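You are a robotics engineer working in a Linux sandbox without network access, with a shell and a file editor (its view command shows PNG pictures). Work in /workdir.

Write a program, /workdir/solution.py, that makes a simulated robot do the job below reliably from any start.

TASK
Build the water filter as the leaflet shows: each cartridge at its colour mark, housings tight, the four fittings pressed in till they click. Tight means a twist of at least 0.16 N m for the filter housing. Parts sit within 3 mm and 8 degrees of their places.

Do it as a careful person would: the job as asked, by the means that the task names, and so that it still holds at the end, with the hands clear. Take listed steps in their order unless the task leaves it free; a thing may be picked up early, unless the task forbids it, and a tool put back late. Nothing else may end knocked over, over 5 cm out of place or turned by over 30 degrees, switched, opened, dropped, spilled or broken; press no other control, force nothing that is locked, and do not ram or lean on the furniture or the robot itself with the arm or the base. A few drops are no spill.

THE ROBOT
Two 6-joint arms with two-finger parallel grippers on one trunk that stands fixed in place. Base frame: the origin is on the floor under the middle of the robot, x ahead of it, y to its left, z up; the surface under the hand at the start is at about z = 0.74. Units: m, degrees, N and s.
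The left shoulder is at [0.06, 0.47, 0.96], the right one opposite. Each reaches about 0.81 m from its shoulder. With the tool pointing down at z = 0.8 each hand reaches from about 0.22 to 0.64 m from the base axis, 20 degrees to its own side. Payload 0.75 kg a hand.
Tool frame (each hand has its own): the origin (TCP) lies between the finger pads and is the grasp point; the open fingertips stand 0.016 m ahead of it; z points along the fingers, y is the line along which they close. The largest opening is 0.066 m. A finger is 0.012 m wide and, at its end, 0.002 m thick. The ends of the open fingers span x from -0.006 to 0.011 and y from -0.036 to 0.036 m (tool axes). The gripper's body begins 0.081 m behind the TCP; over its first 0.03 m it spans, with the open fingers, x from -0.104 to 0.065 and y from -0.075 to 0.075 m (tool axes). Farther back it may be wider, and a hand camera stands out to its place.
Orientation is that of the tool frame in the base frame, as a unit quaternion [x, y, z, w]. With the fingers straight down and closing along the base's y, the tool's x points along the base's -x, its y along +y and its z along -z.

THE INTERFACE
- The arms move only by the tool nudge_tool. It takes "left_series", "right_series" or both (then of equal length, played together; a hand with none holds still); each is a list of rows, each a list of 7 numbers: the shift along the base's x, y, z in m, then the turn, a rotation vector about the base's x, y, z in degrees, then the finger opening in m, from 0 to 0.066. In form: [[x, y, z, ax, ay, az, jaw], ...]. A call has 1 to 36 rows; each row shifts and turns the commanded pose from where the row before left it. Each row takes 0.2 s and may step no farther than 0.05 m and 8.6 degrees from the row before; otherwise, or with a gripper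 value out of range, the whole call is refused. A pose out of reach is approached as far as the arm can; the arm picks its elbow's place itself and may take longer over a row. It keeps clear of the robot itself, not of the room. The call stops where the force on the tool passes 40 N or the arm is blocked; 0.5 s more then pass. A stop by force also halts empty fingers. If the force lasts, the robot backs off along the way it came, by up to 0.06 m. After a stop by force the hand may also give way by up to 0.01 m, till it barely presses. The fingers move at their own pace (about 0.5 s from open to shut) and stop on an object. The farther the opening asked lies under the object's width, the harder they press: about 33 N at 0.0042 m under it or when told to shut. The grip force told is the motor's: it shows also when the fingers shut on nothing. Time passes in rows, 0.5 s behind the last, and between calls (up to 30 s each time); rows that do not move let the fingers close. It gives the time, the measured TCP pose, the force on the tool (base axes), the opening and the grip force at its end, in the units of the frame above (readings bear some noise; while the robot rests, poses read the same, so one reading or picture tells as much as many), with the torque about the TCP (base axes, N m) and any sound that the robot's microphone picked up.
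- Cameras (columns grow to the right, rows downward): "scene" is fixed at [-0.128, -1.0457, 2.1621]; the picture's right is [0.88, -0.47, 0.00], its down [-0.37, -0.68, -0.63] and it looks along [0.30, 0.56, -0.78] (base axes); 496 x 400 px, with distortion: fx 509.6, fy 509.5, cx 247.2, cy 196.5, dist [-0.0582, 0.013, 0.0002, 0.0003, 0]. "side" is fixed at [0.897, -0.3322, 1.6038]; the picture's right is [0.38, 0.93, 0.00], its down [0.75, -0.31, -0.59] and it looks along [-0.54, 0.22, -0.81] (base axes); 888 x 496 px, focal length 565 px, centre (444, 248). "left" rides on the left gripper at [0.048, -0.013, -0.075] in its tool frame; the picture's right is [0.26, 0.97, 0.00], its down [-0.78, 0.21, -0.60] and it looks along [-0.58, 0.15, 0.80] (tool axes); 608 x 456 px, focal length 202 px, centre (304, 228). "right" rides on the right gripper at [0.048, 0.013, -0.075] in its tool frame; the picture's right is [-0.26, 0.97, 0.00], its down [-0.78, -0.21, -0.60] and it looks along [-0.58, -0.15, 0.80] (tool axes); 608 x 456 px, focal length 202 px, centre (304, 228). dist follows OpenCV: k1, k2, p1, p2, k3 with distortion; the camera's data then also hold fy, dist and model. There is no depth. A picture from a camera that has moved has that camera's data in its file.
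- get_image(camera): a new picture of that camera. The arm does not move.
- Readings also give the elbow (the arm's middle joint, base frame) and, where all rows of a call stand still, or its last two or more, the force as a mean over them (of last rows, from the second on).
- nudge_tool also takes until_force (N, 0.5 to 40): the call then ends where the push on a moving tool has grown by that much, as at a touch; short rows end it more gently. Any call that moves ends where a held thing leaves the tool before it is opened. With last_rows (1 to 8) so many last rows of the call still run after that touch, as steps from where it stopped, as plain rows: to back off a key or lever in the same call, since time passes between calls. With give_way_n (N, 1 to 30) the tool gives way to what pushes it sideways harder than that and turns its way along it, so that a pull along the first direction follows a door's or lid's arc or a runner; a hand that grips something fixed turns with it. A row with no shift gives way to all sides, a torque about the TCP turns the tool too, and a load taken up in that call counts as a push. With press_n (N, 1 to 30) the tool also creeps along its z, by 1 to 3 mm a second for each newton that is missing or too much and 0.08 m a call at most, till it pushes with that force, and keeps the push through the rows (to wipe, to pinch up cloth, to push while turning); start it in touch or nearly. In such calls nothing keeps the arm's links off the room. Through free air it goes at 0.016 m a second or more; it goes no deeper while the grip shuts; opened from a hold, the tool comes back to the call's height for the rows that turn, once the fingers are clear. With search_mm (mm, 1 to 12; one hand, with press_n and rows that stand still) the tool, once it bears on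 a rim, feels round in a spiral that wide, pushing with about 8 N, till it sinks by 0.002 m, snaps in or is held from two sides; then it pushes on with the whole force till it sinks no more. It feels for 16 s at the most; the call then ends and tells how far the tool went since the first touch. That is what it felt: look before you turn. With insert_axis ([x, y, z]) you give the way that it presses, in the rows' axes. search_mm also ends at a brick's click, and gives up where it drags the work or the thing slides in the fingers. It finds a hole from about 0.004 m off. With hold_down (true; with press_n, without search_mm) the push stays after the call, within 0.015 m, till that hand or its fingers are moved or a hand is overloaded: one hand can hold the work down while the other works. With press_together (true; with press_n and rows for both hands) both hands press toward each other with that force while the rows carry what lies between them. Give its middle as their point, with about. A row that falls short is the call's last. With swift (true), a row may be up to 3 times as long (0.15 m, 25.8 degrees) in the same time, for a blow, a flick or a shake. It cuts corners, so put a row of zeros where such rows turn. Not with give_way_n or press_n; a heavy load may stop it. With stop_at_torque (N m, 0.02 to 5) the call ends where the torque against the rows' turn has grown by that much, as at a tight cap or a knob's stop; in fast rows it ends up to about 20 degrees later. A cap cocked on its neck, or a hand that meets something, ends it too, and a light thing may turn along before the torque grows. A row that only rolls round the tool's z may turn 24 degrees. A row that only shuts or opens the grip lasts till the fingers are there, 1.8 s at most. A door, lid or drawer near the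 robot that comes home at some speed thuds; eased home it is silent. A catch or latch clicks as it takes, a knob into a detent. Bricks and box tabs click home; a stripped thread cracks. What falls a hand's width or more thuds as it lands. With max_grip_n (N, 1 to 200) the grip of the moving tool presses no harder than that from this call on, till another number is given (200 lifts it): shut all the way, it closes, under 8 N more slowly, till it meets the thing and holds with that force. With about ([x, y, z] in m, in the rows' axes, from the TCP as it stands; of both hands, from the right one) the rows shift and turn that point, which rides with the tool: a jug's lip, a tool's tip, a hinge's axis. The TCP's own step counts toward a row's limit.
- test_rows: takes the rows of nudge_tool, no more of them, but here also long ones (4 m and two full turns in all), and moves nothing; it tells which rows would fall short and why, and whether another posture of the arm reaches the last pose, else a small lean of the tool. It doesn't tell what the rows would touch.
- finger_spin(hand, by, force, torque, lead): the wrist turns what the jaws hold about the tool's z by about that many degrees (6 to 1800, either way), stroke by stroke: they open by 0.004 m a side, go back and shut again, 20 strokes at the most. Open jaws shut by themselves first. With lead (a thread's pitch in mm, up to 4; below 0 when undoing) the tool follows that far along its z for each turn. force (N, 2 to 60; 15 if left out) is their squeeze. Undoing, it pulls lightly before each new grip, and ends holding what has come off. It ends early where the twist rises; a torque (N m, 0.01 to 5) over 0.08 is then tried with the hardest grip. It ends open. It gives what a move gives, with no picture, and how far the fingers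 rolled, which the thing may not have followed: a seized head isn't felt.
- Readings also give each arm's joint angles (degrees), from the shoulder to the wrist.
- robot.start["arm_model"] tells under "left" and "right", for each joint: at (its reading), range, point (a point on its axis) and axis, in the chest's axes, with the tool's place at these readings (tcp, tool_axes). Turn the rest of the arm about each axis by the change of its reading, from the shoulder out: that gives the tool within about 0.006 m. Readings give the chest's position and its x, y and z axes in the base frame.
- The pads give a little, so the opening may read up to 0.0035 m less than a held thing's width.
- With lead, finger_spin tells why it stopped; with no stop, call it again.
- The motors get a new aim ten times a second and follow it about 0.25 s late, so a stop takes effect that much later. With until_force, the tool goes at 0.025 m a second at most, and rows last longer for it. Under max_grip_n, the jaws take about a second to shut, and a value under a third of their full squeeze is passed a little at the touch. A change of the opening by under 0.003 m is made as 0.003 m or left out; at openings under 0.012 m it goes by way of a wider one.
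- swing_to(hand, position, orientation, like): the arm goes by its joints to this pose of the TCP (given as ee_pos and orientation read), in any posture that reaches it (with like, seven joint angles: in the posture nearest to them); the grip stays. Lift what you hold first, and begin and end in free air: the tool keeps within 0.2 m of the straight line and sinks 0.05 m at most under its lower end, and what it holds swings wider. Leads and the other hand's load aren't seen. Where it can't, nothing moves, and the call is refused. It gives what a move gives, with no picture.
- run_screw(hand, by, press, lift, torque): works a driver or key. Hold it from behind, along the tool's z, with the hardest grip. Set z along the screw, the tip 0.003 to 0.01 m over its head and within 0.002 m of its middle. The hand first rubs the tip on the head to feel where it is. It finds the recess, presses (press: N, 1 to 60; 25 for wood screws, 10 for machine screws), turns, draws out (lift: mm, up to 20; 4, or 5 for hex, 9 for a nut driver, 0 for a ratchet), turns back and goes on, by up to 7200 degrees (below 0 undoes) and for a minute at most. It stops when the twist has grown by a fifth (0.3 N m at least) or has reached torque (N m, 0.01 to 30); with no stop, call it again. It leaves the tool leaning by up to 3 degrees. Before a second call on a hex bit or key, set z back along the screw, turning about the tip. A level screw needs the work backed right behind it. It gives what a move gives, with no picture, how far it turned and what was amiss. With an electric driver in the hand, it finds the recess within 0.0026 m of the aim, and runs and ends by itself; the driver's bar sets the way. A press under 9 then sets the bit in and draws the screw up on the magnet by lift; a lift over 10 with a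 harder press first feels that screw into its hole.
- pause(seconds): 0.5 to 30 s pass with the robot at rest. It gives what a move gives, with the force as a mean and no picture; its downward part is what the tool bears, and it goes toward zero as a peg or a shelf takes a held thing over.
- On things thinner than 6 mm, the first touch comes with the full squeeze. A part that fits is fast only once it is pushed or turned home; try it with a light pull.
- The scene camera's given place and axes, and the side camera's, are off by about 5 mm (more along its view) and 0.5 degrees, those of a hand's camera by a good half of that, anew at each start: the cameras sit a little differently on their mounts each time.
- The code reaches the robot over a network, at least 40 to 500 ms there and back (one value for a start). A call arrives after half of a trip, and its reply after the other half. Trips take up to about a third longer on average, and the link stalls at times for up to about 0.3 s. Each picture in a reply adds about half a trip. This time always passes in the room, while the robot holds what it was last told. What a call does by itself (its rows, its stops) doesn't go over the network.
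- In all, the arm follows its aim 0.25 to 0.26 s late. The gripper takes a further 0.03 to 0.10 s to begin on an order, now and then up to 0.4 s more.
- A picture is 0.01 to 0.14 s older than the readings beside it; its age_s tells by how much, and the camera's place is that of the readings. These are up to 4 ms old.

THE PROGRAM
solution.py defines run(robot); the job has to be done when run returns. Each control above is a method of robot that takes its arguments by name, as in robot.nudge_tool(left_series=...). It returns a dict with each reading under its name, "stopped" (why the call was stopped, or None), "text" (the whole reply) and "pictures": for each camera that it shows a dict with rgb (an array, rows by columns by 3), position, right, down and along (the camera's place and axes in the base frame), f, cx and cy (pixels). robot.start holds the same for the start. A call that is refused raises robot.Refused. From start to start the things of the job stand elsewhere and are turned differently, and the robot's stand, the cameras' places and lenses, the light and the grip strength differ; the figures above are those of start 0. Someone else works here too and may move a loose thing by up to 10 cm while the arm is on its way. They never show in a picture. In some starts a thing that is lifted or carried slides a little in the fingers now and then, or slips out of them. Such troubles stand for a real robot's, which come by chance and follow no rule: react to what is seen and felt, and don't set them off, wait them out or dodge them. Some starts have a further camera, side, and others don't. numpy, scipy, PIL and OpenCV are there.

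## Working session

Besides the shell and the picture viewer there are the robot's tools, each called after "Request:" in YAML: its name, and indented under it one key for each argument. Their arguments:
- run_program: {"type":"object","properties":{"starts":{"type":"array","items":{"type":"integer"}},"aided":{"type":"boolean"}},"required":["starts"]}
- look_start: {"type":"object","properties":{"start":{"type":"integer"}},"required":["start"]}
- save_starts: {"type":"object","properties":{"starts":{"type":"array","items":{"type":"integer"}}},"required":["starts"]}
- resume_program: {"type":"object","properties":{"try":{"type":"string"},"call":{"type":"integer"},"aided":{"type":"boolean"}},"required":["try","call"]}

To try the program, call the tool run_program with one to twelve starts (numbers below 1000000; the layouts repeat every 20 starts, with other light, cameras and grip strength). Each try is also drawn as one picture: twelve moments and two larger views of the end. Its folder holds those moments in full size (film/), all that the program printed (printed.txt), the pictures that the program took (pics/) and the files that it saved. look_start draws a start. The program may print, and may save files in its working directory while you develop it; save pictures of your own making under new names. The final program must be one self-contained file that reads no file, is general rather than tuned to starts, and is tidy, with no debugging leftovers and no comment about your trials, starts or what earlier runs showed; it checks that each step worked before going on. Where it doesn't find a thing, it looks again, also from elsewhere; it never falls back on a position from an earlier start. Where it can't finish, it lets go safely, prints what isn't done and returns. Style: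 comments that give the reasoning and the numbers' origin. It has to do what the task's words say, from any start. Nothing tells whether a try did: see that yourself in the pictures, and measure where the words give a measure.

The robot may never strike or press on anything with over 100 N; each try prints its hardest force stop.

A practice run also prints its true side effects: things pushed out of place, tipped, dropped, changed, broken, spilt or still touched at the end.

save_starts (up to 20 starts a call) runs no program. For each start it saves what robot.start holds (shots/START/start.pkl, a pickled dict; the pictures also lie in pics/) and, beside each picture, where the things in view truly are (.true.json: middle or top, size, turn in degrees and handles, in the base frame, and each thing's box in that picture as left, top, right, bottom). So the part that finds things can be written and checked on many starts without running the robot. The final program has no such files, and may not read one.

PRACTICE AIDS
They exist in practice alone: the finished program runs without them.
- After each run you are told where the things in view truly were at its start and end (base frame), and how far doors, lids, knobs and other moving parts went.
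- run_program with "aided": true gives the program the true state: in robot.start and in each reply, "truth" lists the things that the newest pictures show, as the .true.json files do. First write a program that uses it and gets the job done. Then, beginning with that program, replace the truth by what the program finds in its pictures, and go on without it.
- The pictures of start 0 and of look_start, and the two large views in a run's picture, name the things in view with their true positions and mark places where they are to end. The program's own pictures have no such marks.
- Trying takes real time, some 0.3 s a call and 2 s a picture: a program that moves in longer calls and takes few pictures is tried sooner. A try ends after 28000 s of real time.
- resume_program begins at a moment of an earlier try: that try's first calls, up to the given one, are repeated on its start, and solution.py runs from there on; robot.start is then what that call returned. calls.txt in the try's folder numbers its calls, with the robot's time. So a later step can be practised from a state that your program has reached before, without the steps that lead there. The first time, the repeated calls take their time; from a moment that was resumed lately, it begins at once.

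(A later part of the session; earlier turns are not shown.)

```bash
cd /workdir; cat src/a_*.py src/b_*.py
```

```text
from functools import cached_property
from itertools import chain, islice, product

import cv2
import numpy as np
from scipy.linalg import block_diag
from scipy.ndimage import gaussian_filter1d
from scipy.sparse.csgraph import dijkstra
from scipy.spatial import ConvexHull
from scipy.spatial.transform import Rotation


class Trouble(Exception):
    """A step did not work."""


# ------------------------------------------------------------------ geometry
# Lengths are in mm, angles in radians, poses are 4 x 4 matrices (or stacks of them).
DEG = np.pi / 180
X, Y, Z = np.eye(3)


def dot(a, b):
    return np.einsum('...i,...i', a, b)


def norm(v):
    return np.sqrt(dot(v, v))


def unit(v):
    return v / np.maximum(norm(v), 1e-12)[..., None]


def wrap(angle):
    return (angle + np.pi) % (2 * np.pi) - np.pi


def shift(p):
    p = np.asarray(p, float)
    pose = np.tile(np.eye(4), p.shape[:-1] + (1, 1))
    pose[..., :3, 3] = p
    return pose


def turn(axis, angle=1.0):
    """Rotation by the vector axis * angle."""
    v = np.asarray(angle, float)[..., None] * np.asarray(axis, float)
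    pose = shift(np.zeros_like(v))
    pose[..., :3, :3] = Rotation.from_rotvec(v.reshape(-1, 3)).as_matrix().reshape(v.shape + (3,))
    return pose


def invert(pose):
    out = pose.copy()
    out[..., :3, :3] = np.swapaxes(pose[..., :3, :3], -1, -2)
    out[..., :3, 3] = -np.einsum('...ji,...j->...i', pose[..., :3, :3], pose[..., :3, 3])
    return out


def place(pose):
    return pose[..., :3, 3]


def spin(pose, vectors):
    return vectors @ np.swapaxes(pose[..., :3, :3], -1, -2)


def carry(pose, points):
    return spin(pose, points) + (place(pose)[..., None, :] if np.ndim(points) > 1 else place(pose))


def difference(to, start):
    """Shift and rotation vector, in the outer axes, that take one pose to another."""
    rotation = to[..., :3, :3] @ np.swapaxes(start[..., :3, :3], -1, -2)
    return np.concatenate([place(to) - place(start), Rotation.from_matrix(rotation).as_rotvec()], -1)


def moved(pose, step):
    """The inverse of difference."""
    step = np.asarray(step, float)
    return shift(place(pose) + step[..., :3]) @ turn(step[..., 3:]) @ shift(-place(pose)) @ pose


def about(point, axis, angle):
    return shift(point) @ turn(axis, angle) @ shift(-np.asarray(point, float))


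def between(a, b, count):
    """Poses along the straight way from a (left out) to b."""
    return moved(a, np.linspace(0, 1, count + 1)[1:, None] * difference(b, a))


def axes(x, y, z, origin=(0, 0, 0)):
    pose = shift(origin)
    u, _, v = np.linalg.svd(np.array([x, y, z], float).T)
    pose[:3, :3] = u @ v
    return pose


# ---------------------------------------------------------------- kinematics
# From robot.start["arm_model"]: waist, shoulder, elbow, then a roll-pitch-roll wrist.
UPPER_ARM, FOREARM, HAND = np.array([59.6, 0, 300]), 300.0, 199.75
# Joint ranges that are used: short of the stops, of a straight elbow (11 degrees) and of a straight wrist.
LOW = np.array([-150, -95, 24, -160, 10, -168]) * DEG
HIGH = np.array([150, 66, 165, 160, 120, 168]) * DEG
# About how far the hand moves per radian of each joint.
LEVERS = np.array([600, 600, 450, 170, 220, 100])


def links(q):
    """Elbow, wrist and tool poses in the shoulder's frame."""
    q = np.moveaxis(np.asarray(q, float), -1, 0)
    elbow = turn(Z, q[0]) @ turn(Y, q[1]) @ shift(UPPER_ARM) @ turn(Y, q[2])
    wrist = elbow @ shift(FOREARM * Z) @ turn(Z, q[3]) @ turn(Y, q[4])
    return elbow, wrist, wrist @ turn(Z, q[5]) @ shift(HAND * Z)


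def forward(q):
    return links(q)[2]


def inverse(tool):
    """Joints for a tool pose in the shoulder's frame (elbow up, wrist pitch positive); NaN out of reach."""
    wrist = place(tool) - HAND * tool[..., :3, 2]
    reach, upper, crank = norm(wrist), norm(UPPER_ARM), np.arctan2(UPPER_ARM[0], UPPER_ARM[2])
    far = reach > upper + FOREARM
    q0 = np.arctan2(wrist[..., 1], wrist[..., 0])
    q1 = (np.arctan2(norm(wrist[..., :2]), wrist[..., 2]) - crank
          - np.arccos(np.clip((upper ** 2 + reach ** 2 - FOREARM ** 2) / (2 * upper * reach), -1, 1)))
    q2 = np.arccos(np.clip((reach ** 2 - upper ** 2 - FOREARM ** 2) / (2 * upper * FOREARM), -1, 1)) + crank
    m = turn(Y, -q1 - q2) @ turn(Z, -q0) @ tool
    q = np.stack([q0, q1, q2, np.arctan2(m[..., 1, 2], m[..., 0, 2]), np.arccos(np.clip(m[..., 2, 2], -1, 1)),
                  np.arctan2(m[..., 2, 1], -m[..., 2, 0])], -1)
    return np.where(far[..., None], np.nan, q)


def jacobian(q):
    """The tool's shift and turn (rows) per radian of each joint (columns)."""
    return difference(forward(q + 1e-6 * np.eye(6)), forward(q)).T / 1e-6


def slack(q):
    """How far the joints are inside their ranges; below zero outside."""
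    return np.nan_to_num(np.minimum(q - LOW, HIGH - q).min(-1), nan=-1.0)
# -------------------------------------------------------------------- vision
# Along a ray from a surface, the distances at which it is tested for running into something.
RAY = np.array([1.5, 3, 5, 8, 12, 17, 23, 31, 41, 54, 70, 90, 115])


class View:
    """A picture and the pose of its camera (x right, y down, z along the view)."""

    def __init__(self, picture, pose):
        self.pose = pose
        self.image = picture['rgb'].astype(np.float32) / 255
        self.size = np.array(self.image.shape[1::-1])
        self.focal = np.array([picture['f'], picture.get('fy', picture['f'])])
        self.centre = np.array([picture['cx'], picture['cy']]) - 0.5      # pixel indices count from their middles
        self.dist = np.array(picture.get('dist', np.zeros(5)), float)
        self.fingers = np.zeros((0, 3)), np.zeros(0)                    # balls that stand in the view
        self.tints = self.backdrop = None

    @property
    def eye(self):
        return place(self.pose)

    def move(self, pose):
        """Gives the camera another pose; the fingers go with it."""
        self.fingers = carry(pose @ invert(self.pose), self.fingers[0]), self.fingers[1]
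        self.pose = pose

    def project(self, points):
        x, y, z = np.tensordot(self.pose[:3, :3].T, points - self.eye, (1, -1))
        scale = 1 / np.maximum(z, 1e-3)
        if self.dist.any():
            r2 = np.minimum((x * x + y * y) * scale ** 2, 2)
            scale = scale * (1 + r2 * (self.dist[0] + r2 * self.dist[1]))
        return np.stack([x * scale * self.focal[0] + self.centre[0], y * scale * self.focal[1] + self.centre[1]], -1)

    def rays(self, pixels):
        bent = flat = (pixels - self.centre) / self.focal
        for _ in range(3):
            r2 = np.minimum(dot(flat, flat), 2)[..., None]
            flat = bent / (1 + r2 * (self.dist[0] + r2 * self.dist[1]))
        return unit(np.concatenate([flat, np.ones_like(flat[..., :1])], -1) @ self.pose[:3, :3].T)

    def at_height(self, pixels, z):
        rays = self.rays(pixels)
        return self.eye + rays * ((z - self.eye[2]) / np.minimum(rays[..., 2], -1e-3))[..., None]

    def shows(self, points, border=3):
        pixels = self.project(points)
        return ((pixels > border) & (pixels < self.size - 1 - border)).all(-1)

    def sees(self, points, world=None, without=()):
        """Which points are in the picture and not behind the fingers or another thing."""
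        centres, radii = self.fingers
        reach, rays = norm(points - self.eye), unit(points - self.eye)
        depth = np.minimum(rays @ (centres - self.eye).T, reach[..., None])
        passing = dot(centres - self.eye, centres - self.eye) - depth * (2 * rays @ (centres - self.eye).T - depth)
        seen = self.shows(points) & (passing > (radii + 2) ** 2).all(-1)
        if world:
            steps = np.minimum(RAY[2:], reach[seen, None])[..., None]
            seen[seen] = world.distance(points[seen, None] - rays[seen, None] * steps, 0, without, 0.1).min(1) > -1
        return seen

    def across(self, points, along, outward):
        """Pixels of edge points, their outward normals, and how far they move along these per mm."""
        pixels = self.project(points)
        slope = np.stack([(self.project(points + 0.1 * axis) - pixels) / 0.1 for axis in (X, Y, Z)], -1)
        tangent = unit(np.einsum('nij,nj->ni', slope, along))
        normal = tangent[:, ::-1] * [-1, 1]
        gain = np.einsum('ni,nij->nj', normal, slope)
        sign = np.where(dot(gain, outward) < 0, -1, 1)[:, None]
        return pixels, normal * sign, gain * sign


def camera_pose(picture):
    return axes(picture['right'], picture['down'], picture['along'], np.array(picture['position']) * 1000)


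def sample(image, pixels):
    flat = np.clip(pixels, -10, 5000).astype(np.float32).reshape(-1, pixels.shape[-2], 2)
    values = cv2.remap(image, flat, None, cv2.INTER_LINEAR, borderMode=cv2.BORDER_REPLICATE)
    return values.reshape(pixels.shape[:-1] + image.shape[2:])


def profiles(image, pixels, normal, span):
    """Values along each normal, in half pixels, averaged over three pixels along the edge."""
    steps = np.arange(-span, span + 0.25, 0.5)
    line = pixels[:, None] + steps[:, None] * normal[:, None]
    side = normal[:, None, ::-1] * [-1, 1]
    return steps, sum(sample(image, line + k * side) for k in (-1, 0, 1)) / 3


def peaks(steps, strength, gate=1.0):
    """Places and weights (0 to 1) of each row's four best maxima. A strength of 1 is a clear edge; a gate weighs them."""
    middle = strength[:, 1:-1]
    value = np.where((middle > strength[:, :-2]) & (middle >= strength[:, 2:]), np.maximum(middle, 0), 0)
    weight = np.clip(value - 0.3, 0, 1) * (gate + 0 * strength)[:, 1:-1]
    row, best = np.arange(len(value))[:, None], np.argsort(-weight ** 2 * value, axis=1)[:, :4]
    a, b, c = (strength[row, best + k] for k in range(3))
    where = steps[best + 1] + 0.5 * np.clip(0.5 * (a - c) / np.minimum(a - 2 * b + c, -1e-9), -1, 1)
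    value = value[row, best]
    return where, weight[row, best] * np.sqrt(np.minimum(value / np.maximum(value[:, :1], 1e-9), 1))


def align(found, weight, jacobian, mean, spread, widths, tries=0):
    """The step x for which jacobian @ x best meets one of the edges found for each point.

    The prior is N(mean, spread). Matches are soft and narrow down through widths (pixels); with tries, the
    best of so many random draws from the prior are followed too. Gives score, x, information and matches.
    """
    firm, starts = np.linalg.inv(spread), [np.zeros_like(mean)]
    if tries:
        draws = mean + np.random.default_rng(0).standard_normal((tries, len(mean))) @ np.linalg.cholesky(spread).T
        some = slice(None, None, 1 + len(found) // 150)
        miss = (draws @ jacobian[some].T)[:, :, None] - found[some]
        starts += list(draws[np.argsort(-(weight[some] * np.exp(-0.5 * (miss / widths[0]) ** 2)).max(2).sum(1))[:6]])
    results = []
    for x in starts:
        for width in np.repeat(widths, 2):
            match = weight * np.exp(-0.5 * ((found - (jacobian @ x)[:, None]) / width) ** 2)
            share = match / (match.sum(1, keepdims=True) + 0.15) / width ** 2
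            information = (jacobian.T * share.sum(1)) @ jacobian
            x = np.linalg.solve(information + firm, jacobian.T @ dot(share, found) + firm @ mean)
        results.append((match.max(1).sum() - 0.5 * (x - mean) @ firm @ (x - mean), x, information, match.max(1)))
    return max(results, key=lambda result: result[0])


def circle(centre, radius, count):
    """Points, tangents and outward directions of a level circle."""
    angle = (np.arange(count) + 0.5) / count * 2 * np.pi
    out = np.stack([np.cos(angle), np.sin(angle), 0 * angle], -1)
    return np.array(centre) + radius * out, np.cross(Z, out), out


def outline(low, high, radius, z, spacing):
    """The same for a level rectangle with round corners."""
    middle, half = (np.array(low) + high) / 2, (np.array(high) - low) / 2 - radius
    corners = np.c_[middle + half * [[1, 1], [-1, 1], [-1, -1], [1, -1]], [z] * 4]
    points, outs = [], []
    for k, (a, b) in enumerate(zip(corners, np.roll(corners, -1, 0))):
        arc, side = int(radius * 1.6 / spacing), int(norm(b - a) / spacing)
        angle = np.r_[k + (np.arange(arc) + 0.5) / max(arc, 1), [k + 1] * side] * np.pi / 2
        outs.append(np.stack([np.cos(angle), np.sin(angle), 0 * angle], -1))
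        points.append(a + np.r_[[0] * arc, (np.arange(side) + 0.5) / side][:, None] * (b - a) + radius * outs[-1])
    return np.vstack(points), np.cross(Z, np.vstack(outs)), np.vstack(outs)


# ----------------------------------------------------------- the fixed things
# The work frame has the board's axes and its origin on the board under the middle seal. The figures were
# measured by bundle adjustment of hand-camera pictures. The manifold stands loose: its figures are in its own
# frame, which is the work frame till it slips.
TABLE = -11.0
BOARD = (-38.9, -416.1), (248.5, 415.2)
MANIFOLD, DECK = ((109.0, -165.2), (236.2, 164.3)), 31.4
PIVOT = np.array([172.6, 0, 0])                                        # the manifold's middle
NECKS = [np.array([189.2, 27.75 + k * 88.0, 0]) for k in (1, 0, -1)]
NECK_TOP = 53.3
SOCKETS = {'elbow': (129.2, 71.8), 'meter': (129.2, -16.3), 'spout': (203.4, -132.5), 'wheel': (141.1, -132.4)}
LEAFLET = 423.0, 302.0, 28.7 * DEG                                     # width, height, and how far it leans back
SEALS = [np.array([0, k * 88.0, 0]) for k in (1, 0, -1)]


def landmarks():
    """Edges of the fixed things: points, tangents, outward directions, and the colour step across each.

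    Facing is 1 for an edge that shows only on the camera's side, -1 only on the far side, 0 for any. The last
    column tells the manifold's edges from the board's.
    """
    grey = np.ones(3) / 3
    edges = [(outline(*BOARD, 0, 0, 12), np.array([1, -0.5, -0.3]) / 0.04, 0),
             (outline(*MANIFOLD, 24.5, DECK, 5.5), np.array([-0.3, 0, -0.7]) / 0.05, 0)]
    for neck in NECKS:
        edges += [(circle(neck + NECK_TOP * Z, 19.8, 20), grey / 0.03, 0),
                  (circle(neck + 56.3 * Z, 5.8, 8), -grey / 0.03, 0),
                  (circle(neck + DECK * Z, 23.0, 16), grey / 0.03, 1)]
    for name, top, radius, hole in (('elbow', 47.6, 9.1, 4.1), ('meter', 47.6, 9.1, 4.1), ('spout', 47.0, 10.5, 5.6)):
        edges += [(circle((*SOCKETS[name], top), hole, 10), grey / 0.03, 0),
                  (circle((*SOCKETS[name], top), radius, 14), grey / 0.03, -1),
                  (circle((*SOCKETS[name], DECK), radius, 14), grey / 0.03, 1)]
    columns = [(*edge, np.tile(step, (len(edge[0]), 1)), np.full(len(edge[0]), facing), np.full(len(edge[0]), k > 0))
               for k, (edge, step, facing) in enumerate(edges)]
    return [np.concatenate(column) for column in zip(*columns)]


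LANDMARKS = landmarks()


def register(view, world, spread, stages):
    """Moves the view's camera, and the manifold, till the landmarks fit. Gives the information and the share that fit."""
    step, facing, loose = LANDMARKS[3:]
    prior, slip, spread = view.pose, world.slip, block_diag(spread, world.slip_spread)
    for span, widths, tries in stages:
        points, along, outward = (np.where(loose[:, None], move(world.manifold, column), column)
                                  for move, column in zip((carry, spin, spin), LANDMARKS))
        use = view.sees(points, world) & ((facing == 0) | (facing * dot(unit(view.eye - points), outward) > 0.05))
        if use.sum() < 20:
            return np.zeros((9, 9)), 0.0
        pixels, normal, gain = view.across(points[use], along[use], outward[use])
        steps, colours = profiles(view.image, pixels, normal, span)
        found, weight = peaks(steps, 2 * gaussian_filter1d(dot(colours, step[use, None]), 1.5, axis=1, order=1))
        lever = np.cross(points[use] - carry(world.manifold, PIVOT), gain)
        jacobian = np.c_[-gain, -np.cross(points[use] - view.eye, gain), loose[use, None] * np.c_[gain[:, :2], lever[:, 2]]]
        mean = np.r_[difference(prior, view.pose), slip - world.slip]
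        _, x, information, matched = align(found, weight, jacobian, mean, spread, widths, tries)
        view.move(moved(view.pose, x[:6]))
        world.slide(world.slip + x[6:])
    # Neighbouring edge points share their errors, so they count for half.
    return information / 2, matched.mean()
```

```bash
cd /workdir; cat src/c_*.py src/d_*.py
```

```text
# -------------------------------------------------------------------- shapes
# A tint is (log red/green, log blue/green, log brightness) in a picture that is balanced so that the board reads
# GREEN. Means and spreads are from sample pictures under varied light. Chrome mirrors whatever is round it.
GREEN = np.array([0.39, 0.50, 0.36])
TINTS = {'board': ((-0.23, -0.31, -0.95), (0.035, 0.045, 0.35)), 'wood': ((0.19, -0.33, -0.5), (0.05, 0.07, 0.35)),
         'white': ((0.02, -0.08, -0.35), (0.035, 0.07, 0.33)), 'black': ((-0.01, -0.11, -1.75), (0.06, 0.08, 0.45)),
         'orange': ((0.51, -0.84, -0.95), (0.10, 0.16, 0.38)), 'blue': ((-0.42, 0.45, -0.85), (0.13, 0.13, 0.40)),
         'collar': ((-0.16, 0.06, -0.6), (0.06, 0.065, 0.35)), 'clear': ((-0.06, -0.11, -0.6), (0.09, 0.08, 0.27)),
         'brass': ((0.15, -0.8, -1.1), (0.2, 0.22, 0.5)), 'chrome': ((-0.08, -0.22, -0.8), (0.17, 0.14, 0.5)),
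         'dial': ((0.0, -0.08, -0.2), (0.09, 0.09, 0.22))}
COLOURS = list(TINTS)
TELLING = np.array([{'chrome': 0.35, 'clear': 0.6}.get(colour, 1) for colour in COLOURS])
MEANS, SPREADS = np.array(list(TINTS.values()), np.float32).transpose(1, 0, 2)
DIRECTIONS = unit(np.array([p for p in np.ndindex(5, 5, 5) if {0, 4} & set(p)]) - 2.0)
SPOTS = 40


class Piece:
    """A body of revolution with a convex profile: (radius, height) pairs, counter-clockwise."""

    def __init__(self, colour, profile, pose=np.eye(4), sector=(0, 360)):
        self.colour, self.pose, self.sector = COLOURS.index(colour), pose, np.array(sector) * DEG
        self.corners = np.array(profile, float)
        self.sides = np.roll(self.corners, -1, 0) - self.corners
        self.normals = unit(self.sides[:, ::-1] * [1, -1])
        self.real = 2 * self.corners[:, 0] + self.sides[:, 0] > 0            # not the axis itself
        self.paint = np.ptp(self.corners[:, 1]) < 0.5
        self.hull = place(pose) + np.vstack([self.revolve(corner, np.arange(12) * np.pi / 6) for corner in self.corners])

    def distance(self, points):
        local = (points - place(self.pose)) @ self.pose[:3, :3]
        radius = np.hypot(local[..., 0], local[..., 1])
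        distance = np.full(radius.shape, -np.inf)
        for normal, corner in zip(self.normals[self.real], self.corners[self.real]):
            np.maximum(distance, normal[0] * radius + (normal[1] * local[..., 2] - normal @ corner), out=distance)
        return distance

    def revolve(self, pair, angles):
        """A vector given in the profile's plane, at these angles round the axis."""
        return spin(self.pose, np.stack([pair[0] * np.cos(angles), pair[0] * np.sin(angles), pair[1] + 0 * angles], -1))

    def edges(self):
        """What can become an outline: points, tangents, and the normals of the two faces that meet there."""
        for k, (corner, side, normal) in enumerate(zip(self.corners, self.sides, self.normals)):
            angles = np.linspace(*self.sector, int(np.ptp(self.sector) * np.sqrt(corner[0]) * 1.5), endpoint=False)
            if not self.paint or normal[1] > 0.5 or self.normals[k - 1, 1] > 0.5:
                yield (self.revolve(corner, angles), self.revolve((1, 0), angles + np.pi / 2),
                       self.revolve(self.normals[k - 1], angles), self.revolve(normal, angles))
            count = int(abs(side[1]) / 3 * self.real[k])
            angles = np.arange(48) * np.pi / 24
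            for share in (np.arange(count) + 0.5) / max(count, 1):
                yield (self.revolve(corner + share * side, angles), self.revolve(unit(side), angles),
                       self.revolve(normal, angles - np.pi / 48), self.revolve(normal, angles + np.pi / 48))

    def skin(self, spacing):
        """Points on the surface, with their normals scaled by the area that each stands for."""
        for corner, side, normal in zip(self.corners[self.real], self.sides[self.real], self.normals[self.real]):
            rings = int(norm(side) / spacing) + 1
            for k in range(rings):
                point = corner + (k + 0.5) / rings * side
                count = int(np.ptp(self.sector) * point[0] / spacing) + 3
                angles = self.sector[0] + (np.arange(count) + 0.25 + k % 2 / 2) / count * np.ptp(self.sector)
                area = np.ptp(self.sector) * point[0] / count * norm(side) / rings
                yield self.revolve(point, angles), self.revolve(normal, angles) * area


def disc(colour, radius, bottom, top, chamfers=(0, 0), bore=0, **more):
    low, high = chamfers
    profile = [(bore, bottom), (radius - low, bottom), (radius, bottom + low), (radius, top - high),
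               (radius - high, top), (bore, top)]
    return Piece(colour, list(dict.fromkeys(profile)), **more)


def bend(colour, radius, points):
    """A tube through points (x, z) of the x-z plane."""
    return [disc(colour, radius, -0.5, np.hypot(x1 - x0, z1 - z0) + 0.5,
                 pose=shift((x0, 0, z0)) @ turn(Y, np.arctan2(x1 - x0, z1 - z0)))
            for (x0, z0), (x1, z1) in zip(points, points[1:])]


class Shape:
    """A rigid thing made of pieces. A part's z is its axis, and its origin is the end that goes in first."""

    def __init__(self, pieces, spacing=5.0):
        self.pieces = pieces
        self.solid = [piece for piece in pieces if not piece.paint]
        self.opaque = [piece for piece in self.solid if COLOURS[piece.colour] != 'clear']

        def gather(samples):
            rows = [(row[0] + place(piece.pose), *row[1:], np.full(len(row[0]), piece.colour),
                     np.full(len(row[0]), piece.paint)) for piece in pieces for row in samples(piece)]
            return [np.concatenate(column) for column in zip(*rows)]

        self.edges = gather(Piece.edges)
        points, _, first, second = self.edges[:4]
        self.rims = ((np.maximum(np.abs(first[:, 2]), np.abs(second[:, 2])) > 0.99) & (norm(points[:, :2]) > 7)
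                     & (self.distance(points + unit(first + second)) > 0.3))
        self.feet = self.edges[0][ConvexHull(self.edges[0]).vertices]
        low, high = self.edges[0].min(0), self.edges[0].max(0)
        self.middle, self.height = (low + high) / 2, high[2]
        self.radius = norm(self.edges[0] - self.middle).max()
        points, normals, colours, paint = gather(lambda piece: piece.skin(spacing))
        bare = self.distance(points + unit(normals)) > 0.5
        for piece in pieces:
            if piece.paint and np.ptp(piece.sector) > 6:
                bare &= paint | (piece.distance(points) > 0.5)
        self.skin, self.colours, normals = points[bare], colours[bare], normals[bare]
        # The area that each skin point shows towards each direction.
        rays = self.skin[:, None] + DIRECTIONS[:, None, None] * RAY[:, None]
        self.shown = np.maximum(DIRECTIONS @ normals.T, 0) * (self.distance(rays, self.opaque).min(-1) > 0)

    def distance(self, points, pieces=None):
        """A lower bound of the distance from the surface; below zero inside."""
        return np.min([piece.distance(points) for piece in pieces or self.solid], axis=0)

    def outline(self, eye, creases=False):
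        """Points, tangents, outward directions and inner colours of the outline as seen from the eye.

        A crease, where two faces in view meet at the rim of an end face, has the colour -1.
        """
        points, along, first, second, colours, paint = self.edges
        sight = unit(eye - points)
        a, b = dot(first, sight), dot(second, sight)
        crease = creases & ~paint & self.rims & (np.minimum(a, b) > 0.15)
        use = np.where(paint, sight[:, 2] > 0.2, a * b < 0) | crease
        hidden = self.distance(points[use, None] + sight[use, None] * RAY[:, None], self.opaque).min(1) < -0.15
        backed = self.distance(points[use] - sight[use] * 1.5) < -0.15
        use[use] = ~hidden & ((paint | crease)[use] | ~backed)
        outward = first + second
        outward[paint, 2] = 0
        return points[use], along[use], outward[use], np.where(crease, -1, colours)[use]

    @cached_property
    def probes(self):
        """For each direction, spots spread evenly over what is seen from there and a halo round it, with colours."""
        points, colours = [], []
        for direction, shown in zip(DIRECTIONS, self.shown):
            inner = np.searchsorted(np.cumsum(shown), (np.arange(SPOTS) + 0.5) / SPOTS * shown.sum())
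            edge, _, outward, colour = self.outline(self.middle + 500 * direction)
            halo = edge + 3.5 * unit(outward - (outward @ direction)[:, None] * direction)
            free = np.nonzero(self.distance(halo[:, None] + np.arange(-90, 90, 3)[:, None] * direction).min(1) > 1)[0]
            outer = free[np.linspace(0, len(free) - 1, SPOTS // 2).astype(int)]
            points.append(np.r_[self.skin[inner], halo[outer]])
            colours.append(np.r_[self.colours[inner], colour[outer]])
        return np.array(points), np.array(colours)
# ----------------------------------------------------------------- the parts
OPEN = 66.0
# The hand as balls (x, y, z, radius) in the tool frame, from its outline in the other hand's pictures. A
# finger's y counts from its inner face. The bulky balls include some 5 mm to spare.
FINGER = np.array([(x, y, z, r) for z, y, r, xs in (
    (15, 1, 1, (-0.5, 4, 8.5)), (9, 2.3, 2.3, (-2.5, 3, 8)), (1, 4, 4, (-3, 2, 7)), (-9, 6.5, 6, (-5, 1, 7)),
    (-22, 10, 9, (-7, 6)), (-40, 14.5, 12.5, (-11, 10)), (-62, 18, 15, (-16, 10))) for x in xs])
PALM = np.array([(x, y, -97, 27) for x in (-10, 3) for y in (-58, -30, 0, 30, 58)]
                + [(-50, 0, -108, 36), (-80, 0, -108, 34), (0, 0, -140, 42), (0, 0, -195, 44)])
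PAD = np.array([3.0, 0, 0])                                            # the pads' centre line passes here
TURNS = turn(Z, np.arange(24) * 15 * DEG)
SIDEWAYS, UPSIDE_DOWN = turn(Y, np.pi / 2), turn(Y, np.pi)


def hand_balls(tools, jaw, side=0):
    """Centres and radii of the balls for tool poses and jaw openings. The camera sits off to one side."""
    balls = np.vstack([FINGER, FINGER * [1, -1, 1, 1], PALM, (46, -13 * side, -83, 25)])
    opening = np.r_[[0.5] * len(FINGER), [-0.5] * len(FINGER), [0] * (len(PALM) + 1)]
    centres = balls[:, :3] + np.multiply.outer(jaw, opening[:, None] * Y)
    return carry(tools, centres), balls[:, 3]


class Kind:
    """A kind of part: its shape, the poses it can rest in, and a table of the ways to take it.

    Grasps are tool poses in the part's frame; those that differ only by the part's symmetry share a row.
    """

    def __init__(self, name, shape, rests, symmetry=TURNS, holders=()):
        self.name, self.shape, self.rests, self.symmetry, self.holders = name, shape, rests, symmetry, holders
        self.rows = []
        # Points that tell two poses apart: the ends of the axis, and one beside it unless the part is round.
        self.round = norm(shape.middle[:2]) < 1
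        self.marks = np.array([0 * Z, shape.height * Z, shape.middle * [2.5, 2.5, 1]])

    def add(self, rows):
        """Rows are (grasp, width, opening, way back till the fingers are clear, cost)."""
        self.rows += rows
        grasps, self.width, self.jaw, self.back, self.cost = map(np.array, zip(*self.rows))
        self.grasps = self.symmetry @ grasps[:, None]
        return self

    def handle(self, width, frame, half, heights, depths, turns=TURNS[:1], weight=0.0, cost=0.0):
        """Adds grasps across a stretch of a frame's z: at these heights, so far towards the fingertips, at any lean.

        A short line of contact costs more, and so does a heavy part's lever: either lets it pivot in the pads.
        """
        stretch = carry(frame, np.linspace(-half, half, 41)[:, None] * Z)
        rows = []
        for height, depth, lean, azimuth in product(heights, depths, range(0, 360, 15), turns):
            grasp = frame @ shift(height * Z) @ azimuth @ turn(Y, lean * DEG) @ shift(-PAD - depth * Z)
            x, _, z = carry(invert(grasp), stretch).T
            touch = (z < 15.5) & (z > -14) & (x < 10) & (x > np.maximum(-2 - (15 - z) / 3, -7))
            length = touch.mean() * 2 * half
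            if length > min(7, half):
                lever = norm(stretch[touch].mean(0) - self.shape.middle)
                back = np.clip(22 - carry(invert(grasp), self.shape.skin)[:, 2].min(), 35, 75)
                rows.append((grasp, width, min(width + 14, OPEN), back,
                             cost + (10 / length) ** 2 + weight * ((lever / 20) ** 2 + depth / 9) + (depth / 13) ** 6))
        grasps, _, jaw, back, _ = map(np.array, zip(*rows))
        fits = np.ones(len(rows), bool)
        for share, opening, room in ((0, width, -0.7), (0, jaw, 2), (0.25, jaw, 2), (0.5, jaw, 2), (0.75, jaw, 2)):
            centres, radii = hand_balls(grasps @ shift(-share * back[:, None] * Z), opening)
            fits &= (self.shape.distance(centres) - radii).min(1) > room
        return self.add([row for row, good in zip(rows, fits) if good])


def wall_grasp(lean, side, dip=4.5):
    """A seal is pinched by the top of its wall, so that its lower half can go over a neck."""
    grasp = turn(Y, np.pi - lean * DEG)
    pad = carry(grasp, np.array([(x, 0, z) for z in range(6, 17) for x in np.linspace(-1.5 - (16 - z) / 3, 9.5, 12)]))
    lowest = pad[:, 2].min()
    return shift((-pad[pad[:, 2] < lowest + dip, 0].mean(), 26 * side, 8 - dip - lowest)) @ grasp, 4, 12, 35, 0


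# Sizes are from the outlines in close pictures. A rest comes with the cost of leaving the part so, or None.
# A holder is a hole for a stem: x, y, the height of the tip in it, and of its rim. A socket's catch holds a stem up.
PLUG_HOLDERS = [(0, y, 0, 10.4) for y in (190, 255.5, 321)]
FITTING_HOLDERS = [(10, -195.5, 0, 16), (45, -290, 0, 16)] + [(*SOCKETS[name], 33, 47.6) for name in ('elbow', 'meter')]
SPOUT_HOLDERS = [(190, -305, 0, 16), (*SOCKETS['spout'], 33, 47)]
UPRIGHT, PORT = TURNS[0], shift(31 * Z) @ SIDEWAYS

SEAL = Kind('seal', Shape([disc('black', 28, 0, 8, bore=24)]), [(UPRIGHT, 0)])
SEAL.add([wall_grasp(lean, side) for lean in range(-60, 61, 15) for side in (1, -1)])

CARTRIDGES = [Kind(colour + ' cartridge', Shape([disc(colour, 19, 0, 84, (1.5, 1.5), 6.2)], 8),
                   [(UPRIGHT, 0), (SIDEWAYS, None)], np.concatenate([TURNS, shift(84 * Z) @ UPSIDE_DOWN @ TURNS])
                   ).handle(38, shift(42 * Z), 40, (0, 12, 24), (0, 9), weight=0.6) for colour in ('white', 'black', 'orange')]

PLUG = Kind('plug', Shape([disc('blue', 5.8, 0, 13, (1.2, 0)), disc('blue', 13, 12, 24, (0, 1.5))], 4),
            [(UPRIGHT, 4), (UPSIDE_DOWN, 0), (SIDEWAYS, 3), (turn(Y, 56 * DEG), None)], holders=PLUG_HOLDERS)
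PLUG.handle(26, shift(17.3 * Z), 5.3, (0,), (3, 9)).handle(26, shift(17.3 * Z), 5.3, (-2,), (12.5,))
PLUG.handle(11.6, shift(6.5 * Z), 5.5, (-2,), (12,), cost=1)

HOUSING = Kind('housing', Shape([disc('collar', 28, 0, 16, bore=26), disc('clear', 26, 16, 98, (0, 4))], 8),
               [(UPRIGHT, 0), (UPSIDE_DOWN, None), (turn(Y, 91.3 * DEG), 8)])
HOUSING.handle(52, shift(55 * Z), 39, (-19, -7, 5, 17, 27), (0, 9), weight=0.6)

ELBOW = Kind('elbow', Shape([disc('white', 3.8, 0, 17, (1, 0)), disc('white', 8, 16, 41, (0, 2.3)),
                             disc('white', 8, 0, 22, (0, 1.3), pose=PORT), disc('blue', 6, 21, 25, pose=PORT)], 3.5),
             [(SIDEWAYS @ TURNS[6], 0), (SIDEWAYS @ TURNS[18], 0), (UPRIGHT, None)], TURNS[:1], FITTING_HOLDERS)
ELBOW.handle(16, shift(27.5 * Z), 11.5, (2,), (3, 11), TURNS[::12])
ELBOW.handle(33, shift((8.5, 0, 31)), 6, (0,), (3, 10, 12.5), TURNS[6::12])
ELBOW.handle(16, PORT @ shift(15 * Z), 7, (2,), (11,), TURNS[5:8], cost=2).handle(7.6, shift(8 * Z), 7, (-1,), (11,), TURNS, cost=2)

METER = Kind('meter', Shape([disc('brass', 3.8, 0, 17, (1.2, 0)), disc('chrome', 6, 16, 22), disc('chrome', 15, 21, 34),
                             disc('chrome', 16, 33.5, 36, (0, 1)), disc('dial', 14.2, 36, 36.1)], 3.5),
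             [(UPRIGHT, 10), (UPSIDE_DOWN, 0), (turn(Y, 86 * DEG), 4)], TURNS[:1], FITTING_HOLDERS)
METER.handle(32, shift(28.5 * Z), 7.5, (0,), (3, 10), TURNS).handle(7.6, shift(8 * Z), 7, (-1,), (10,), TURNS[::2], cost=2)

WHEEL = Kind('handwheel', Shape([disc('black', 15, 0, 20, (0, 3.3)), disc('blue', 6, 20, 20.1)], 4),
             [(UPRIGHT, 0), (UPSIDE_DOWN, 0), (SIDEWAYS, 4)])
WHEEL.handle(30, shift(8.5 * Z), 8.5, (3,), (7, 11))

ARCH = [(0, 38), (0, 112), (2.2, 123), (8.4, 132), (17.6, 138.3), (31.5, 141), (45.4, 138.3), (54.6, 132), (60.8, 123), (63, 106)]
SPOUT = Kind('spout', Shape([disc('chrome', 5.3, 0, 17, (1, 0)), disc('chrome', 9, 16, 42, (0, 4))] + bend('chrome', 5, ARCH), 6),
             [(UPRIGHT, None), (SIDEWAYS @ TURNS[6], 12), (SIDEWAYS @ TURNS[18], 12)], TURNS[:1], SPOUT_HOLDERS)
# Chrome slides in the pads at about the force that clicks it in, so the spout is held just above its shoulder.
SPOUT.handle(10, shift(77 * Z), 35, (-32, -28.5), (3, 10), TURNS)


class Thing:
    def __init__(self, shape, pose):
        self.shape, self.pose = shape, pose

    @property
    def middle(self):
        return carry(self.pose, self.shape.middle)


class Part(Thing):
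    def __init__(self, kind, pose):
        super().__init__(kind.shape, pose)
        self.kind, self.spread, self.quality = kind, np.eye(6), -1.0
        self.lost = self.verified = self.fitted = False
        self.oriented = kind is not METER                               # only its dial tells a meter's turn
        self.turned = 0.0                                               # how far a housing is screwed on


def fixtures():
    """What stands on the manifold, and what on the board."""
    def standing(at, *pieces):
        return Thing(Shape(pieces, 20), shift((*at[:2], 0)))
    return ([standing(at, disc('white', 23, DECK, NECK_TOP, bore=19.8), disc('white', 5.8, DECK, 58)) for at in NECKS]
            + [standing(SOCKETS[name], disc('white', radius, DECK, 47.5, bore=radius - 5))
               for name, radius in (('elbow', 9.1), ('meter', 9.1), ('spout', 10.5))]
            + [standing(SOCKETS['wheel'], disc('white', 12, DECK, 40), disc('brass', 4, 39, 53))],
            [standing(at, disc('board', 26, 0, 10)) for at in SEALS]
            + [standing(at, disc('board', 12.5 if at in PLUG_HOLDERS else 11, 0, at[3], bore=6))
               for at in PLUG_HOLDERS + FITTING_HOLDERS + SPOUT_HOLDERS if not at[2]])


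def slab(points, corners, radius, top):
    """A lower bound of the distance from a block with round corners."""
    low, high = np.array(corners)
    x, y = (np.abs(points[..., k] - (low[k] + high[k]) / 2) - (high[k] - low[k]) / 2 + radius for k in (0, 1))
    side = np.hypot(np.maximum(x, 0), np.maximum(y, 0)) + np.minimum(np.maximum(x, y), 0) - radius
    return np.maximum(side, points[..., 2] - top)


class World:
    """Everything that a hand or a part can run into, in the work frame."""

    def __init__(self, stand):
        self.stand, self.parts, self.rng = stand, [], np.random.default_rng(0)
        self.riders, self.stands = fixtures()
        self.fixtures = self.riders + self.stands
        self.manifold, self.slip, self.slip_spread = np.eye(4), np.zeros(3), np.zeros((3, 3))
        self.jolt(0.1)
        self.leaflet = shift((330, -12, TABLE)) @ turn(Y, LEAFLET[2])      # its lower edge's middle, till it is seen

    def slide(self, slip):
        """Gives the manifold, with all that is fitted to it, another shift (x, y) and turn."""
        pose = shift((*slip[:2], 0)) @ about(PIVOT, Z, slip[2])
        for thing in self.riders + [part for part in self.parts if part.fitted]:
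            thing.pose = pose @ invert(self.manifold) @ thing.pose
        self.manifold, self.slip = pose, slip

    def jolt(self, by):
        """The manifold may have slipped by about so much."""
        self.slip_spread = self.slip_spread + np.diag([by, by, by / 120]) ** 2

    def block(self, points, top=DECK):
        return slab(carry(invert(self.manifold), points), MANIFOLD, 24.5, top)

    def floor(self, points):
        """The height of what lies under points: table, board, a seal's pedestal or the manifold."""
        pedestal = np.min([norm((points - at)[..., :2]) for at in SEALS], axis=0) < 26
        return np.select([self.block(points, np.inf) < 0, pedestal, slab(points, BOARD, 0, np.inf) < 0], [DECK, 10, 0], TABLE)

    def ground(self, points):
        """Table, board, manifold, the robot's bench, the leaflet that leans back behind the manifold, the wall."""
        x, y, z = np.moveaxis(points, -1, 0)
        bench = np.maximum(x - self.stand[0, 3] - 195, z - self.stand[2, 3] - 835)
        behind, across, up = np.moveaxis(carry(invert(self.leaflet), points), -1, 0)
        leaflet = np.max([-behind, np.abs(across) - LEAFLET[0] / 2, up - LEAFLET[1]], axis=0) - 1
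        return np.min([z - TABLE, slab(points, BOARD, 0, 0), self.block(points), bench, leaflet, 700 - y], axis=0)

    def distance(self, points, radii=0.0, without=(), limit=20.0, ground=0.0):
        """How far balls are from everything, up to the limit. The ground counts as so much farther off."""
        radii = np.broadcast_to(radii, points.shape[:-1]).ravel()
        flat = points.reshape(-1, 3)
        gap = np.minimum(self.ground(flat) - radii + ground, limit)
        low = np.nonzero(flat[:, 2] - radii < 200 + limit)[0]
        x, y = flat[low, 0], flat[low, 1]
        reach = radii[low] + limit
        for thing in self.fixtures + self.parts:
            if thing not in without:
                middle = thing.middle
                near = low[(x - middle[0]) ** 2 + (y - middle[1]) ** 2 < (reach + thing.shape.radius) ** 2]
                near = near[flat[near, 2] - radii[near] < middle[2] + thing.shape.radius + limit]
                if len(near):
                    gap[near] = np.minimum(gap[near], thing.shape.distance(carry(invert(thing.pose), flat[near])) - radii[near])
        return gap.reshape(points.shape[:-1])
```

```bash
cd /workdir; cat src/e_*.py
```

```text
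# ------------------------------------------------------------------ the arms
SIDES = {'left': 1, 'right': -1}
# The hand cameras in their tool frames, as the readings have them.
MOUNTS = {'left': axes((0.2569, 0.9664, -0.0005), (-0.7753, 0.2058, -0.597), (-0.5769, 0.1538, 0.8022), (48.5, -13.0, -74.0)),
          'right': axes((-0.256, 0.9667, -0.0005), (-0.7754, -0.2055, -0.5971), (-0.5773, -0.1525, 0.8022), (48.1, 12.8, -74.6))}
# What may be wrong in the readings, as standard deviations: six joint zeros, the camera's place and turn on
# its mount, the shoulder's place (with the first guess of the board's) and its tilt.
ERRORS = np.r_[np.array([2, 1, 1, 3, 2.5, 3]) * DEG, [4] * 3, [0.3 * DEG] * 3, 12, 12, 5, [0.6 * DEG] * 2]
# What that model leaves unexplained in one picture's camera pose.
JITTER = np.diag(np.r_[[0.35] * 3, [0.07 * DEG] * 3] ** 2)
# From readings at rest: each joint hangs behind its aim by so much per mm of gravity's lever, and friction holds
# it back by its play whichever way it moves. On top of that every move ends with a random scatter.
DROOP = np.array([0, 2.26, 2.0, 2.35, 1.8, -1.1]) * DEG / 1000
PLAY = np.array([0.27, 0.7, 0.44, 0.12, 0.1, 0.28]) * DEG
SCATTER = np.diag(np.r_[[0.6] * 3, [0.14 * DEG] * 3] ** 2)
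# Torque per lag of each joint, from the force readings when pressing on the board (N m per degree).
STIFFNESS = np.array([1.1, 4.2, 3.8, 0.8, 1.65, 0.5]) / DEG
# Edges of a finger's outline in the tool frame, y counted from its inner face: two ends and the outward direction.
FINGER_EDGES = np.array([[(7.4, 0.06, 16.31), (1.0, -0.12, 15.91), (0, -0.3, 1)],
                         [(-2.6, 0.29, 12.75), (-15.48, 3.82, -23.72), (-1, -1, 0)],
                         [(9.06, 3.79, 12.51), (14.97, 16.24, -16.5), (1, 0.3, 0.3)]])


class Arm:
    """One arm: its calibration against the board, and motion that allows for the joints' friction."""

    def __init__(self, robot, name, world):
        self.robot, self.name, self.world, self.stand = robot, name, world, world.stand
        point = np.array(robot.start['arm_model'][name]['point'][1])
        self.shoulder = shift(np.round(1000 * (point + robot.start['chest position'])))
        self.errors, self.spread = np.zeros(len(ERRORS)), np.diag(ERRORS ** 2)
        self.sights, self.finger_sights, self.gain = [], [], np.ones(3)
        self.jaw, self.rows = OPEN, []
        self.part = self.row = self.taken = self.held = None
        self.take(robot.start)
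        self.lead = np.r_[np.zeros(6), PLAY]                            # learnt offsets and plays
        self.lead_spread = np.diag(np.r_[[0.03 * DEG] * 6, 0.2 * PLAY] ** 2)
        self.reset_aim()

    # -- where things truly are
    def base(self, errors=None):
        errors = self.errors if errors is None else errors
        return self.stand @ self.shoulder @ shift(errors[12:15]) @ turn(np.r_[errors[15:17], 0])

    def tool(self, q=None):
        return self.base() @ forward((self.q if q is None else q) + self.errors[:6])

    def mount(self, errors=None):
        return moved(MOUNTS[self.name], (self.errors if errors is None else errors)[6:12])

    def camera(self, q, errors):
        return self.base(errors) @ forward(q + errors[:6]) @ self.mount(errors)

    def joints(self, tool):
        return wrap(inverse(invert(self.base()) @ tool) - self.errors[:6])

    def clearance(self, tools, jaw, without, limit):
        """The room round hand and forearm. A fingertip may come nearer to the ground than to other things."""
        centres, radii = hand_balls(tools, jaw, SIDES[self.name])
        elbow, wrist, _ = links(np.nan_to_num(inverse(invert(self.base()) @ tools)))
        forearm = place(wrist)[:, None] + np.array([0.2, 0.4, 0.6])[:, None] * place(elbow - wrist)[:, None]
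        centres, radii = np.concatenate([centres, carry(self.base(), forearm)], 1), np.r_[radii, 45, 45, 45]
        low = self.world.ground(centres[:, radii < 3]) - radii[radii < 3]
        return np.where(low.min(1) > 0.7, self.world.distance(centres, radii, without, limit, ground=3).min(1), low.min(1))

    def camera_slope(self, q):
        pose = self.camera(q, self.errors)
        nudges = np.diag(ERRORS * 1e-3)
        return pose, np.array([difference(self.camera(q, self.errors + d), pose) / d.sum() for d in nudges]).T

    def look(self):
        """A picture whose camera is placed by the fixed edges in it; it also refines the calibration."""
        picture = self.robot.get_image(camera=self.name)['pictures'][self.name]
        q = inverse(invert(self.shoulder) @ camera_pose(picture) @ invert(MOUNTS[self.name]))
        pose, slope = self.camera_slope(q)
        view = View(picture, pose)
        centres, radii = hand_balls(pose @ invert(self.mount()), self.width)
        view.fingers = centres[:2 * len(FINGER)], radii[:2 * len(FINGER)]
        spread = slope @ self.spread @ slope.T + JITTER
        world, slip = self.world, self.world.slip
        doubt = view.focal[0] * np.sqrt(np.trace(spread[3:, 3:])
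                                        + (np.trace(spread[:3, :3]) + np.trace(world.slip_spread)) / 200 ** 2)    # pixels
        stages = [(40, (5, 3, 2), 6000), (12, (3, 2, 1.5), 500), (5, (1.5, 1), 0)]
        information, view.share = register(view, world, spread, stages[0 if doubt > 6 else 1 if doubt > 2 else 2:])
        if view.share > 0.3:
            firm = np.linalg.inv(world.slip_spread)
            own = np.linalg.inv(information + block_diag(1e-9 * np.eye(6), firm))[:6, :6]
            world.slip_spread = np.linalg.inv(information + block_diag(np.linalg.inv(spread), firm))[6:, 6:]
            self.sights.append((q, view.pose, np.linalg.inv(own + JITTER), slope))
            self.calibrate()
        else:
            view.move(pose)
            world.slide(slip)
        self.take(self.reply)
        self.gain = balance(view, world, self.gain)
        return view

    def sight_fingers(self, view):
        """Finds the camera's place on its mount from the outline of the empty fingers."""
        share = np.linspace(0, 1, 9)[:, None]
        points, along, outward = (np.vstack(column) for column in zip(*[
            ((a + (b - a) * share + self.width / 2 * Y) * flip, (b - a + 0 * share) * flip, (out + 0 * share) * flip)
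            for a, b, out in FINGER_EDGES for flip in ((1, 1, 1), (1, -1, 1))]))
        kept, view.pose = view.pose, self.mount()
        spread = self.spread[6:12, 6:12] + JITTER
        for span, widths, tries in ((30, (4, 2), 3000), (6, (2, 1), 0), (4, (1,), 0)):
            pixels, normal, gain = view.across(points, along, outward)
            steps, colours = profiles(view.image, pixels, normal, span)
            grey = np.sqrt(colours.mean(2))
            dark = np.roll(grey, 5, axis=1) < 0.55
            found, weight = peaks(steps, dark * 2 * gaussian_filter1d(grey, 1.5, axis=1, order=1) / 0.03)
            jacobian = -np.c_[gain, np.cross(points - view.eye, gain)]
            _, x, information, matched = align(found, weight, jacobian, difference(self.mount(), view.pose),
                                               spread, widths, tries)
            view.pose = moved(view.pose, x)
        if matched.mean() > 0.5:
            self.finger_sights.append((difference(view.pose, MOUNTS[self.name]), information / 2))
            self.calibrate()
        view.pose = kept

    def calibrate(self):
        """Fits the errors to all sights; one that disagrees with the rest loses its weight."""
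        self.sights = self.sights[:12] + self.sights[12:][-40:]
        q, poses, weights, slopes = (np.array(column) for column in zip(*self.sights))
        for step in range(4):
            information, pull = np.diag(ERRORS ** -2.0), -self.errors / ERRORS ** 2
            for mount, weight in self.finger_sights:
                information[6:12, 6:12] += weight
                pull[6:12] += weight @ (mount - self.errors[6:12])
            miss = difference(poses, self.camera(q, self.errors))
            trust = 1 / (1 + min(step, 1) * np.einsum('ni,nij,nj->n', miss, weights, miss) / 25)
            weighted = np.swapaxes(slopes, 1, 2) @ weights * trust[:, None, None]
            self.spread = np.linalg.inv(information + (weighted @ slopes).sum(0))
            self.errors = self.errors + self.spread @ (pull + np.einsum('nij,nj->i', weighted, miss))

    # -- motion
    def take(self, reply):
        """Keeps this arm's readings."""
        pose = shift(1000 * np.array(reply[self.name + '_ee_pos']))
        pose[:3, :3] = Rotation.from_quat(reply[self.name + '_orientation']).as_matrix()
        self.q = inverse(invert(self.shoulder) @ pose)
        self.width = 1000 * reply[self.name + '_grip_width']
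        self.twist = reply[self.name + '_wrist_torque'][2]
        self.reply = reply
        if self.part:
            self.part.pose = self.tool() @ self.held

    @staticmethod
    def lead_terms(q, way):
        """The droop, and what the plays are multiplied by. The shoulder's friction grows with its load."""
        elbow, wrist, tool = (pose[..., :3, :] for pose in links(q))
        hand = place(tool) - place(wrist)
        levers = np.stack([np.cross(axis, lever)[..., 2] for axis, lever in (
            (Z, hand), (elbow[..., 1], place(wrist)), (elbow[..., 1], place(wrist) - place(elbow)),
            (elbow[..., 2], hand), (wrist[..., 1], hand), (tool[..., 2], 100 * tool[..., 0]))], -1)
        return DROOP * levers, way * np.where(np.arange(6) == 1, 0.15 + np.abs(levers) / 590, 1)

    def aim_for(self, q, way):
        droop, friction = self.lead_terms(q, way)
        return q + droop + self.lead[:6] + friction * self.lead[6:]

    def reset_aim(self):
        """Rows only add to the robot's commanded pose; this makes it known without moving the arm."""
        self.aim = forward(self.aim_for(self.q, 0))
        pose = self.shoulder @ self.aim
        self.take(self.robot.swing_to(hand=self.name, position=(place(pose) / 1000).tolist(),
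                                      orientation=Rotation.from_matrix(pose[:3, :3]).as_quat().tolist(),
                                      like=self.reply[self.name + '_joint angles']))

    def queue(self, aims):
        """Adds rows that command these joint aims to those that wait to be sent."""
        units = np.repeat([1000, DEG], 3)
        for pose in forward(np.array(aims)):
            step = difference(pose, self.aim)
            for goal in between(self.aim, pose, int(max(norm(step[:3]) / 49, norm(step[3:]) / (8.5 * DEG))) + 1):
                row = (difference(goal, self.aim) / units).round(4)     # as the robot will round it
                self.rows.append([*row.tolist(), round(self.jaw / 1000, 4)])
                self.aim = moved(self.aim, row * units)

    def send(self, may_stop=False, **options):
        """Runs the rows that wait and gives the reply. A stop is trouble unless it is looked for."""
        rows, self.rows = self.rows, []
        for k in range(0, len(rows), 36):
            self.take(self.robot.nudge_tool(**{self.name + '_series': rows[k:k + 36]}, **options))
            stopped = self.reply['stopped'] or next((key for key in self.reply if 'out of reach' in key), None)
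            if stopped:
                reply = self.reply
                self.reset_aim()
                if not may_stop:
                    raise Trouble(f'the {self.name} arm stopped: {stopped}')
                return reply
        return self.reply

    def follow(self, path, pace=1.0, rest=3, free=True, bend=0, **options):
        """Runs through joint positions at so much of the top speed. Each aim leads its joint by the friction."""
        path = np.vstack([self.q, path])
        if np.isnan(path).any():
            raise Trouble(f'out of the {self.name} arm\'s reach')
        poses = forward(path)
        steps = difference(poses[1:], poses[:-1])
        cost = np.max([norm(steps[:, :3]) / 42, norm(steps[:, 3:]) / (7.5 * DEG),
                       np.abs(np.diff(path, axis=0)).max(1) / (10 * DEG)], axis=0) / pace + 1e-6
        clock = np.r_[0, np.cumsum(cost)]
        # The waist overshoots after a sudden stop, so the speed falls off over the last rows.
        for count in range(1, 999):
            speed = np.minimum(np.minimum((np.arange(count) + 1) / 2, 1), 0.07 * 2.0 ** np.minimum(np.arange(count)[::-1], 9) / pace)
            if speed.sum() >= clock[-1]:
                break
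        marks = np.r_[0, np.cumsum(speed)] / speed.sum() * clock[-1]
        path = np.stack([np.interp(marks, clock, joint) for joint in path.T], -1)
        ways, reach, turned = [np.zeros(6)], path[0], path[0]
        for q in path[1:]:
            going = np.abs(q - reach) > 0.03 * DEG
            ways.append(np.where(going, np.sign(q - reach), ways[-1]))
            turned = np.where(ways[-1] == ways[-2], turned, reach)
            reach = np.where(going, q, reach)
        ways[0] = ways[1]                                              # the first row only takes up the play
        aims = self.aim_for(path, np.array(ways)) + bend
        self.queue([*aims] + [aims[-1]] * rest)
        reply = self.send(**options)
        if free and rest >= 2:
            self.learn_lead(ways[-1], np.abs(reach - turned) > 0.8 * DEG)
        return reply

    def learn_lead(self, way, went):
        """A Kalman step for the joints that have moved clearly one way."""
        scatter = np.linalg.inv(jacobian(self.q))[went]
        terms = np.c_[np.eye(6), np.diag(self.lead_terms(self.q, way)[1])][went]
        surprise = wrap(inverse(self.aim) - self.aim_for(self.q, way))[went]
        self.lead_spread[:6, :6] += (0.008 * DEG) ** 2 * np.eye(6)
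        doubt = np.linalg.inv(terms @ self.lead_spread @ terms.T + scatter @ SCATTER @ scatter.T
                              + (0.04 * DEG) ** 2 * np.eye(went.sum()))
        if surprise @ doubt @ surprise < 40:                            # else the hand has touched something
            gain = self.lead_spread @ terms.T @ doubt
            self.lead = self.lead + gain @ surprise
            self.lead_spread = self.lead_spread - gain @ terms @ self.lead_spread

    def line(self, tool, pace=0.3, **options):
        """Moves the tool straight to a pose."""
        step = difference(tool, self.tool())
        count = int(max(norm(step[:3]) / 5, norm(step[3:]) / (3 * DEG))) + 1
        return self.follow(self.joints(between(self.tool(), tool, count)), pace, **options)

    def settle(self, tool, within, weights=(1, 1, 0.4)):
        """Moves again while the scatter leaves a miss; its upright part matters less."""
        for _ in range(3):
            if norm((place(tool) - place(self.tool())) * weights) > within:
                self.line(tool, rest=2)

    def relax(self):
        """The next move first takes away what the aims push with."""
        self.queue([self.aim_for(self.q, 0)] * 2)

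    def bend(self, force, point, twist=(0, 0, 0)):
        """How far the aims must lead the joints for the hand to push with this force (N) at this point."""
        moment = np.cross(point - place(self.tool()), force) / 1000 + twist
        wrench = spin(invert(self.base()), np.array([force / 1000, moment])).ravel()
        return wrench @ jacobian(self.q) / STIFFNESS

    def grip(self, jaw):
        """The next move first brings the fingers to this opening."""
        self.jaw = float(np.clip(jaw, 0, OPEN))
        self.queue([inverse(self.aim)])

    def holds(self, width):
        """Whether the fingers have shut on something of this width; the pads give by up to 3.5 mm."""
        return max(width - 5, 1.5) < self.width < width + 2.5

    def hold(self, part):
        """From now on the part goes with the hand: as it was taken, till a picture tells better."""
        self.part = part
        self.taken = self.held = invert(self.tool()) @ part.pose

    def regard(self, turned):
        """Counts the held part as so turned in its own frame."""
        self.taken, self.held = self.taken @ turned, self.held @ turned
        self.take(self.reply)
```

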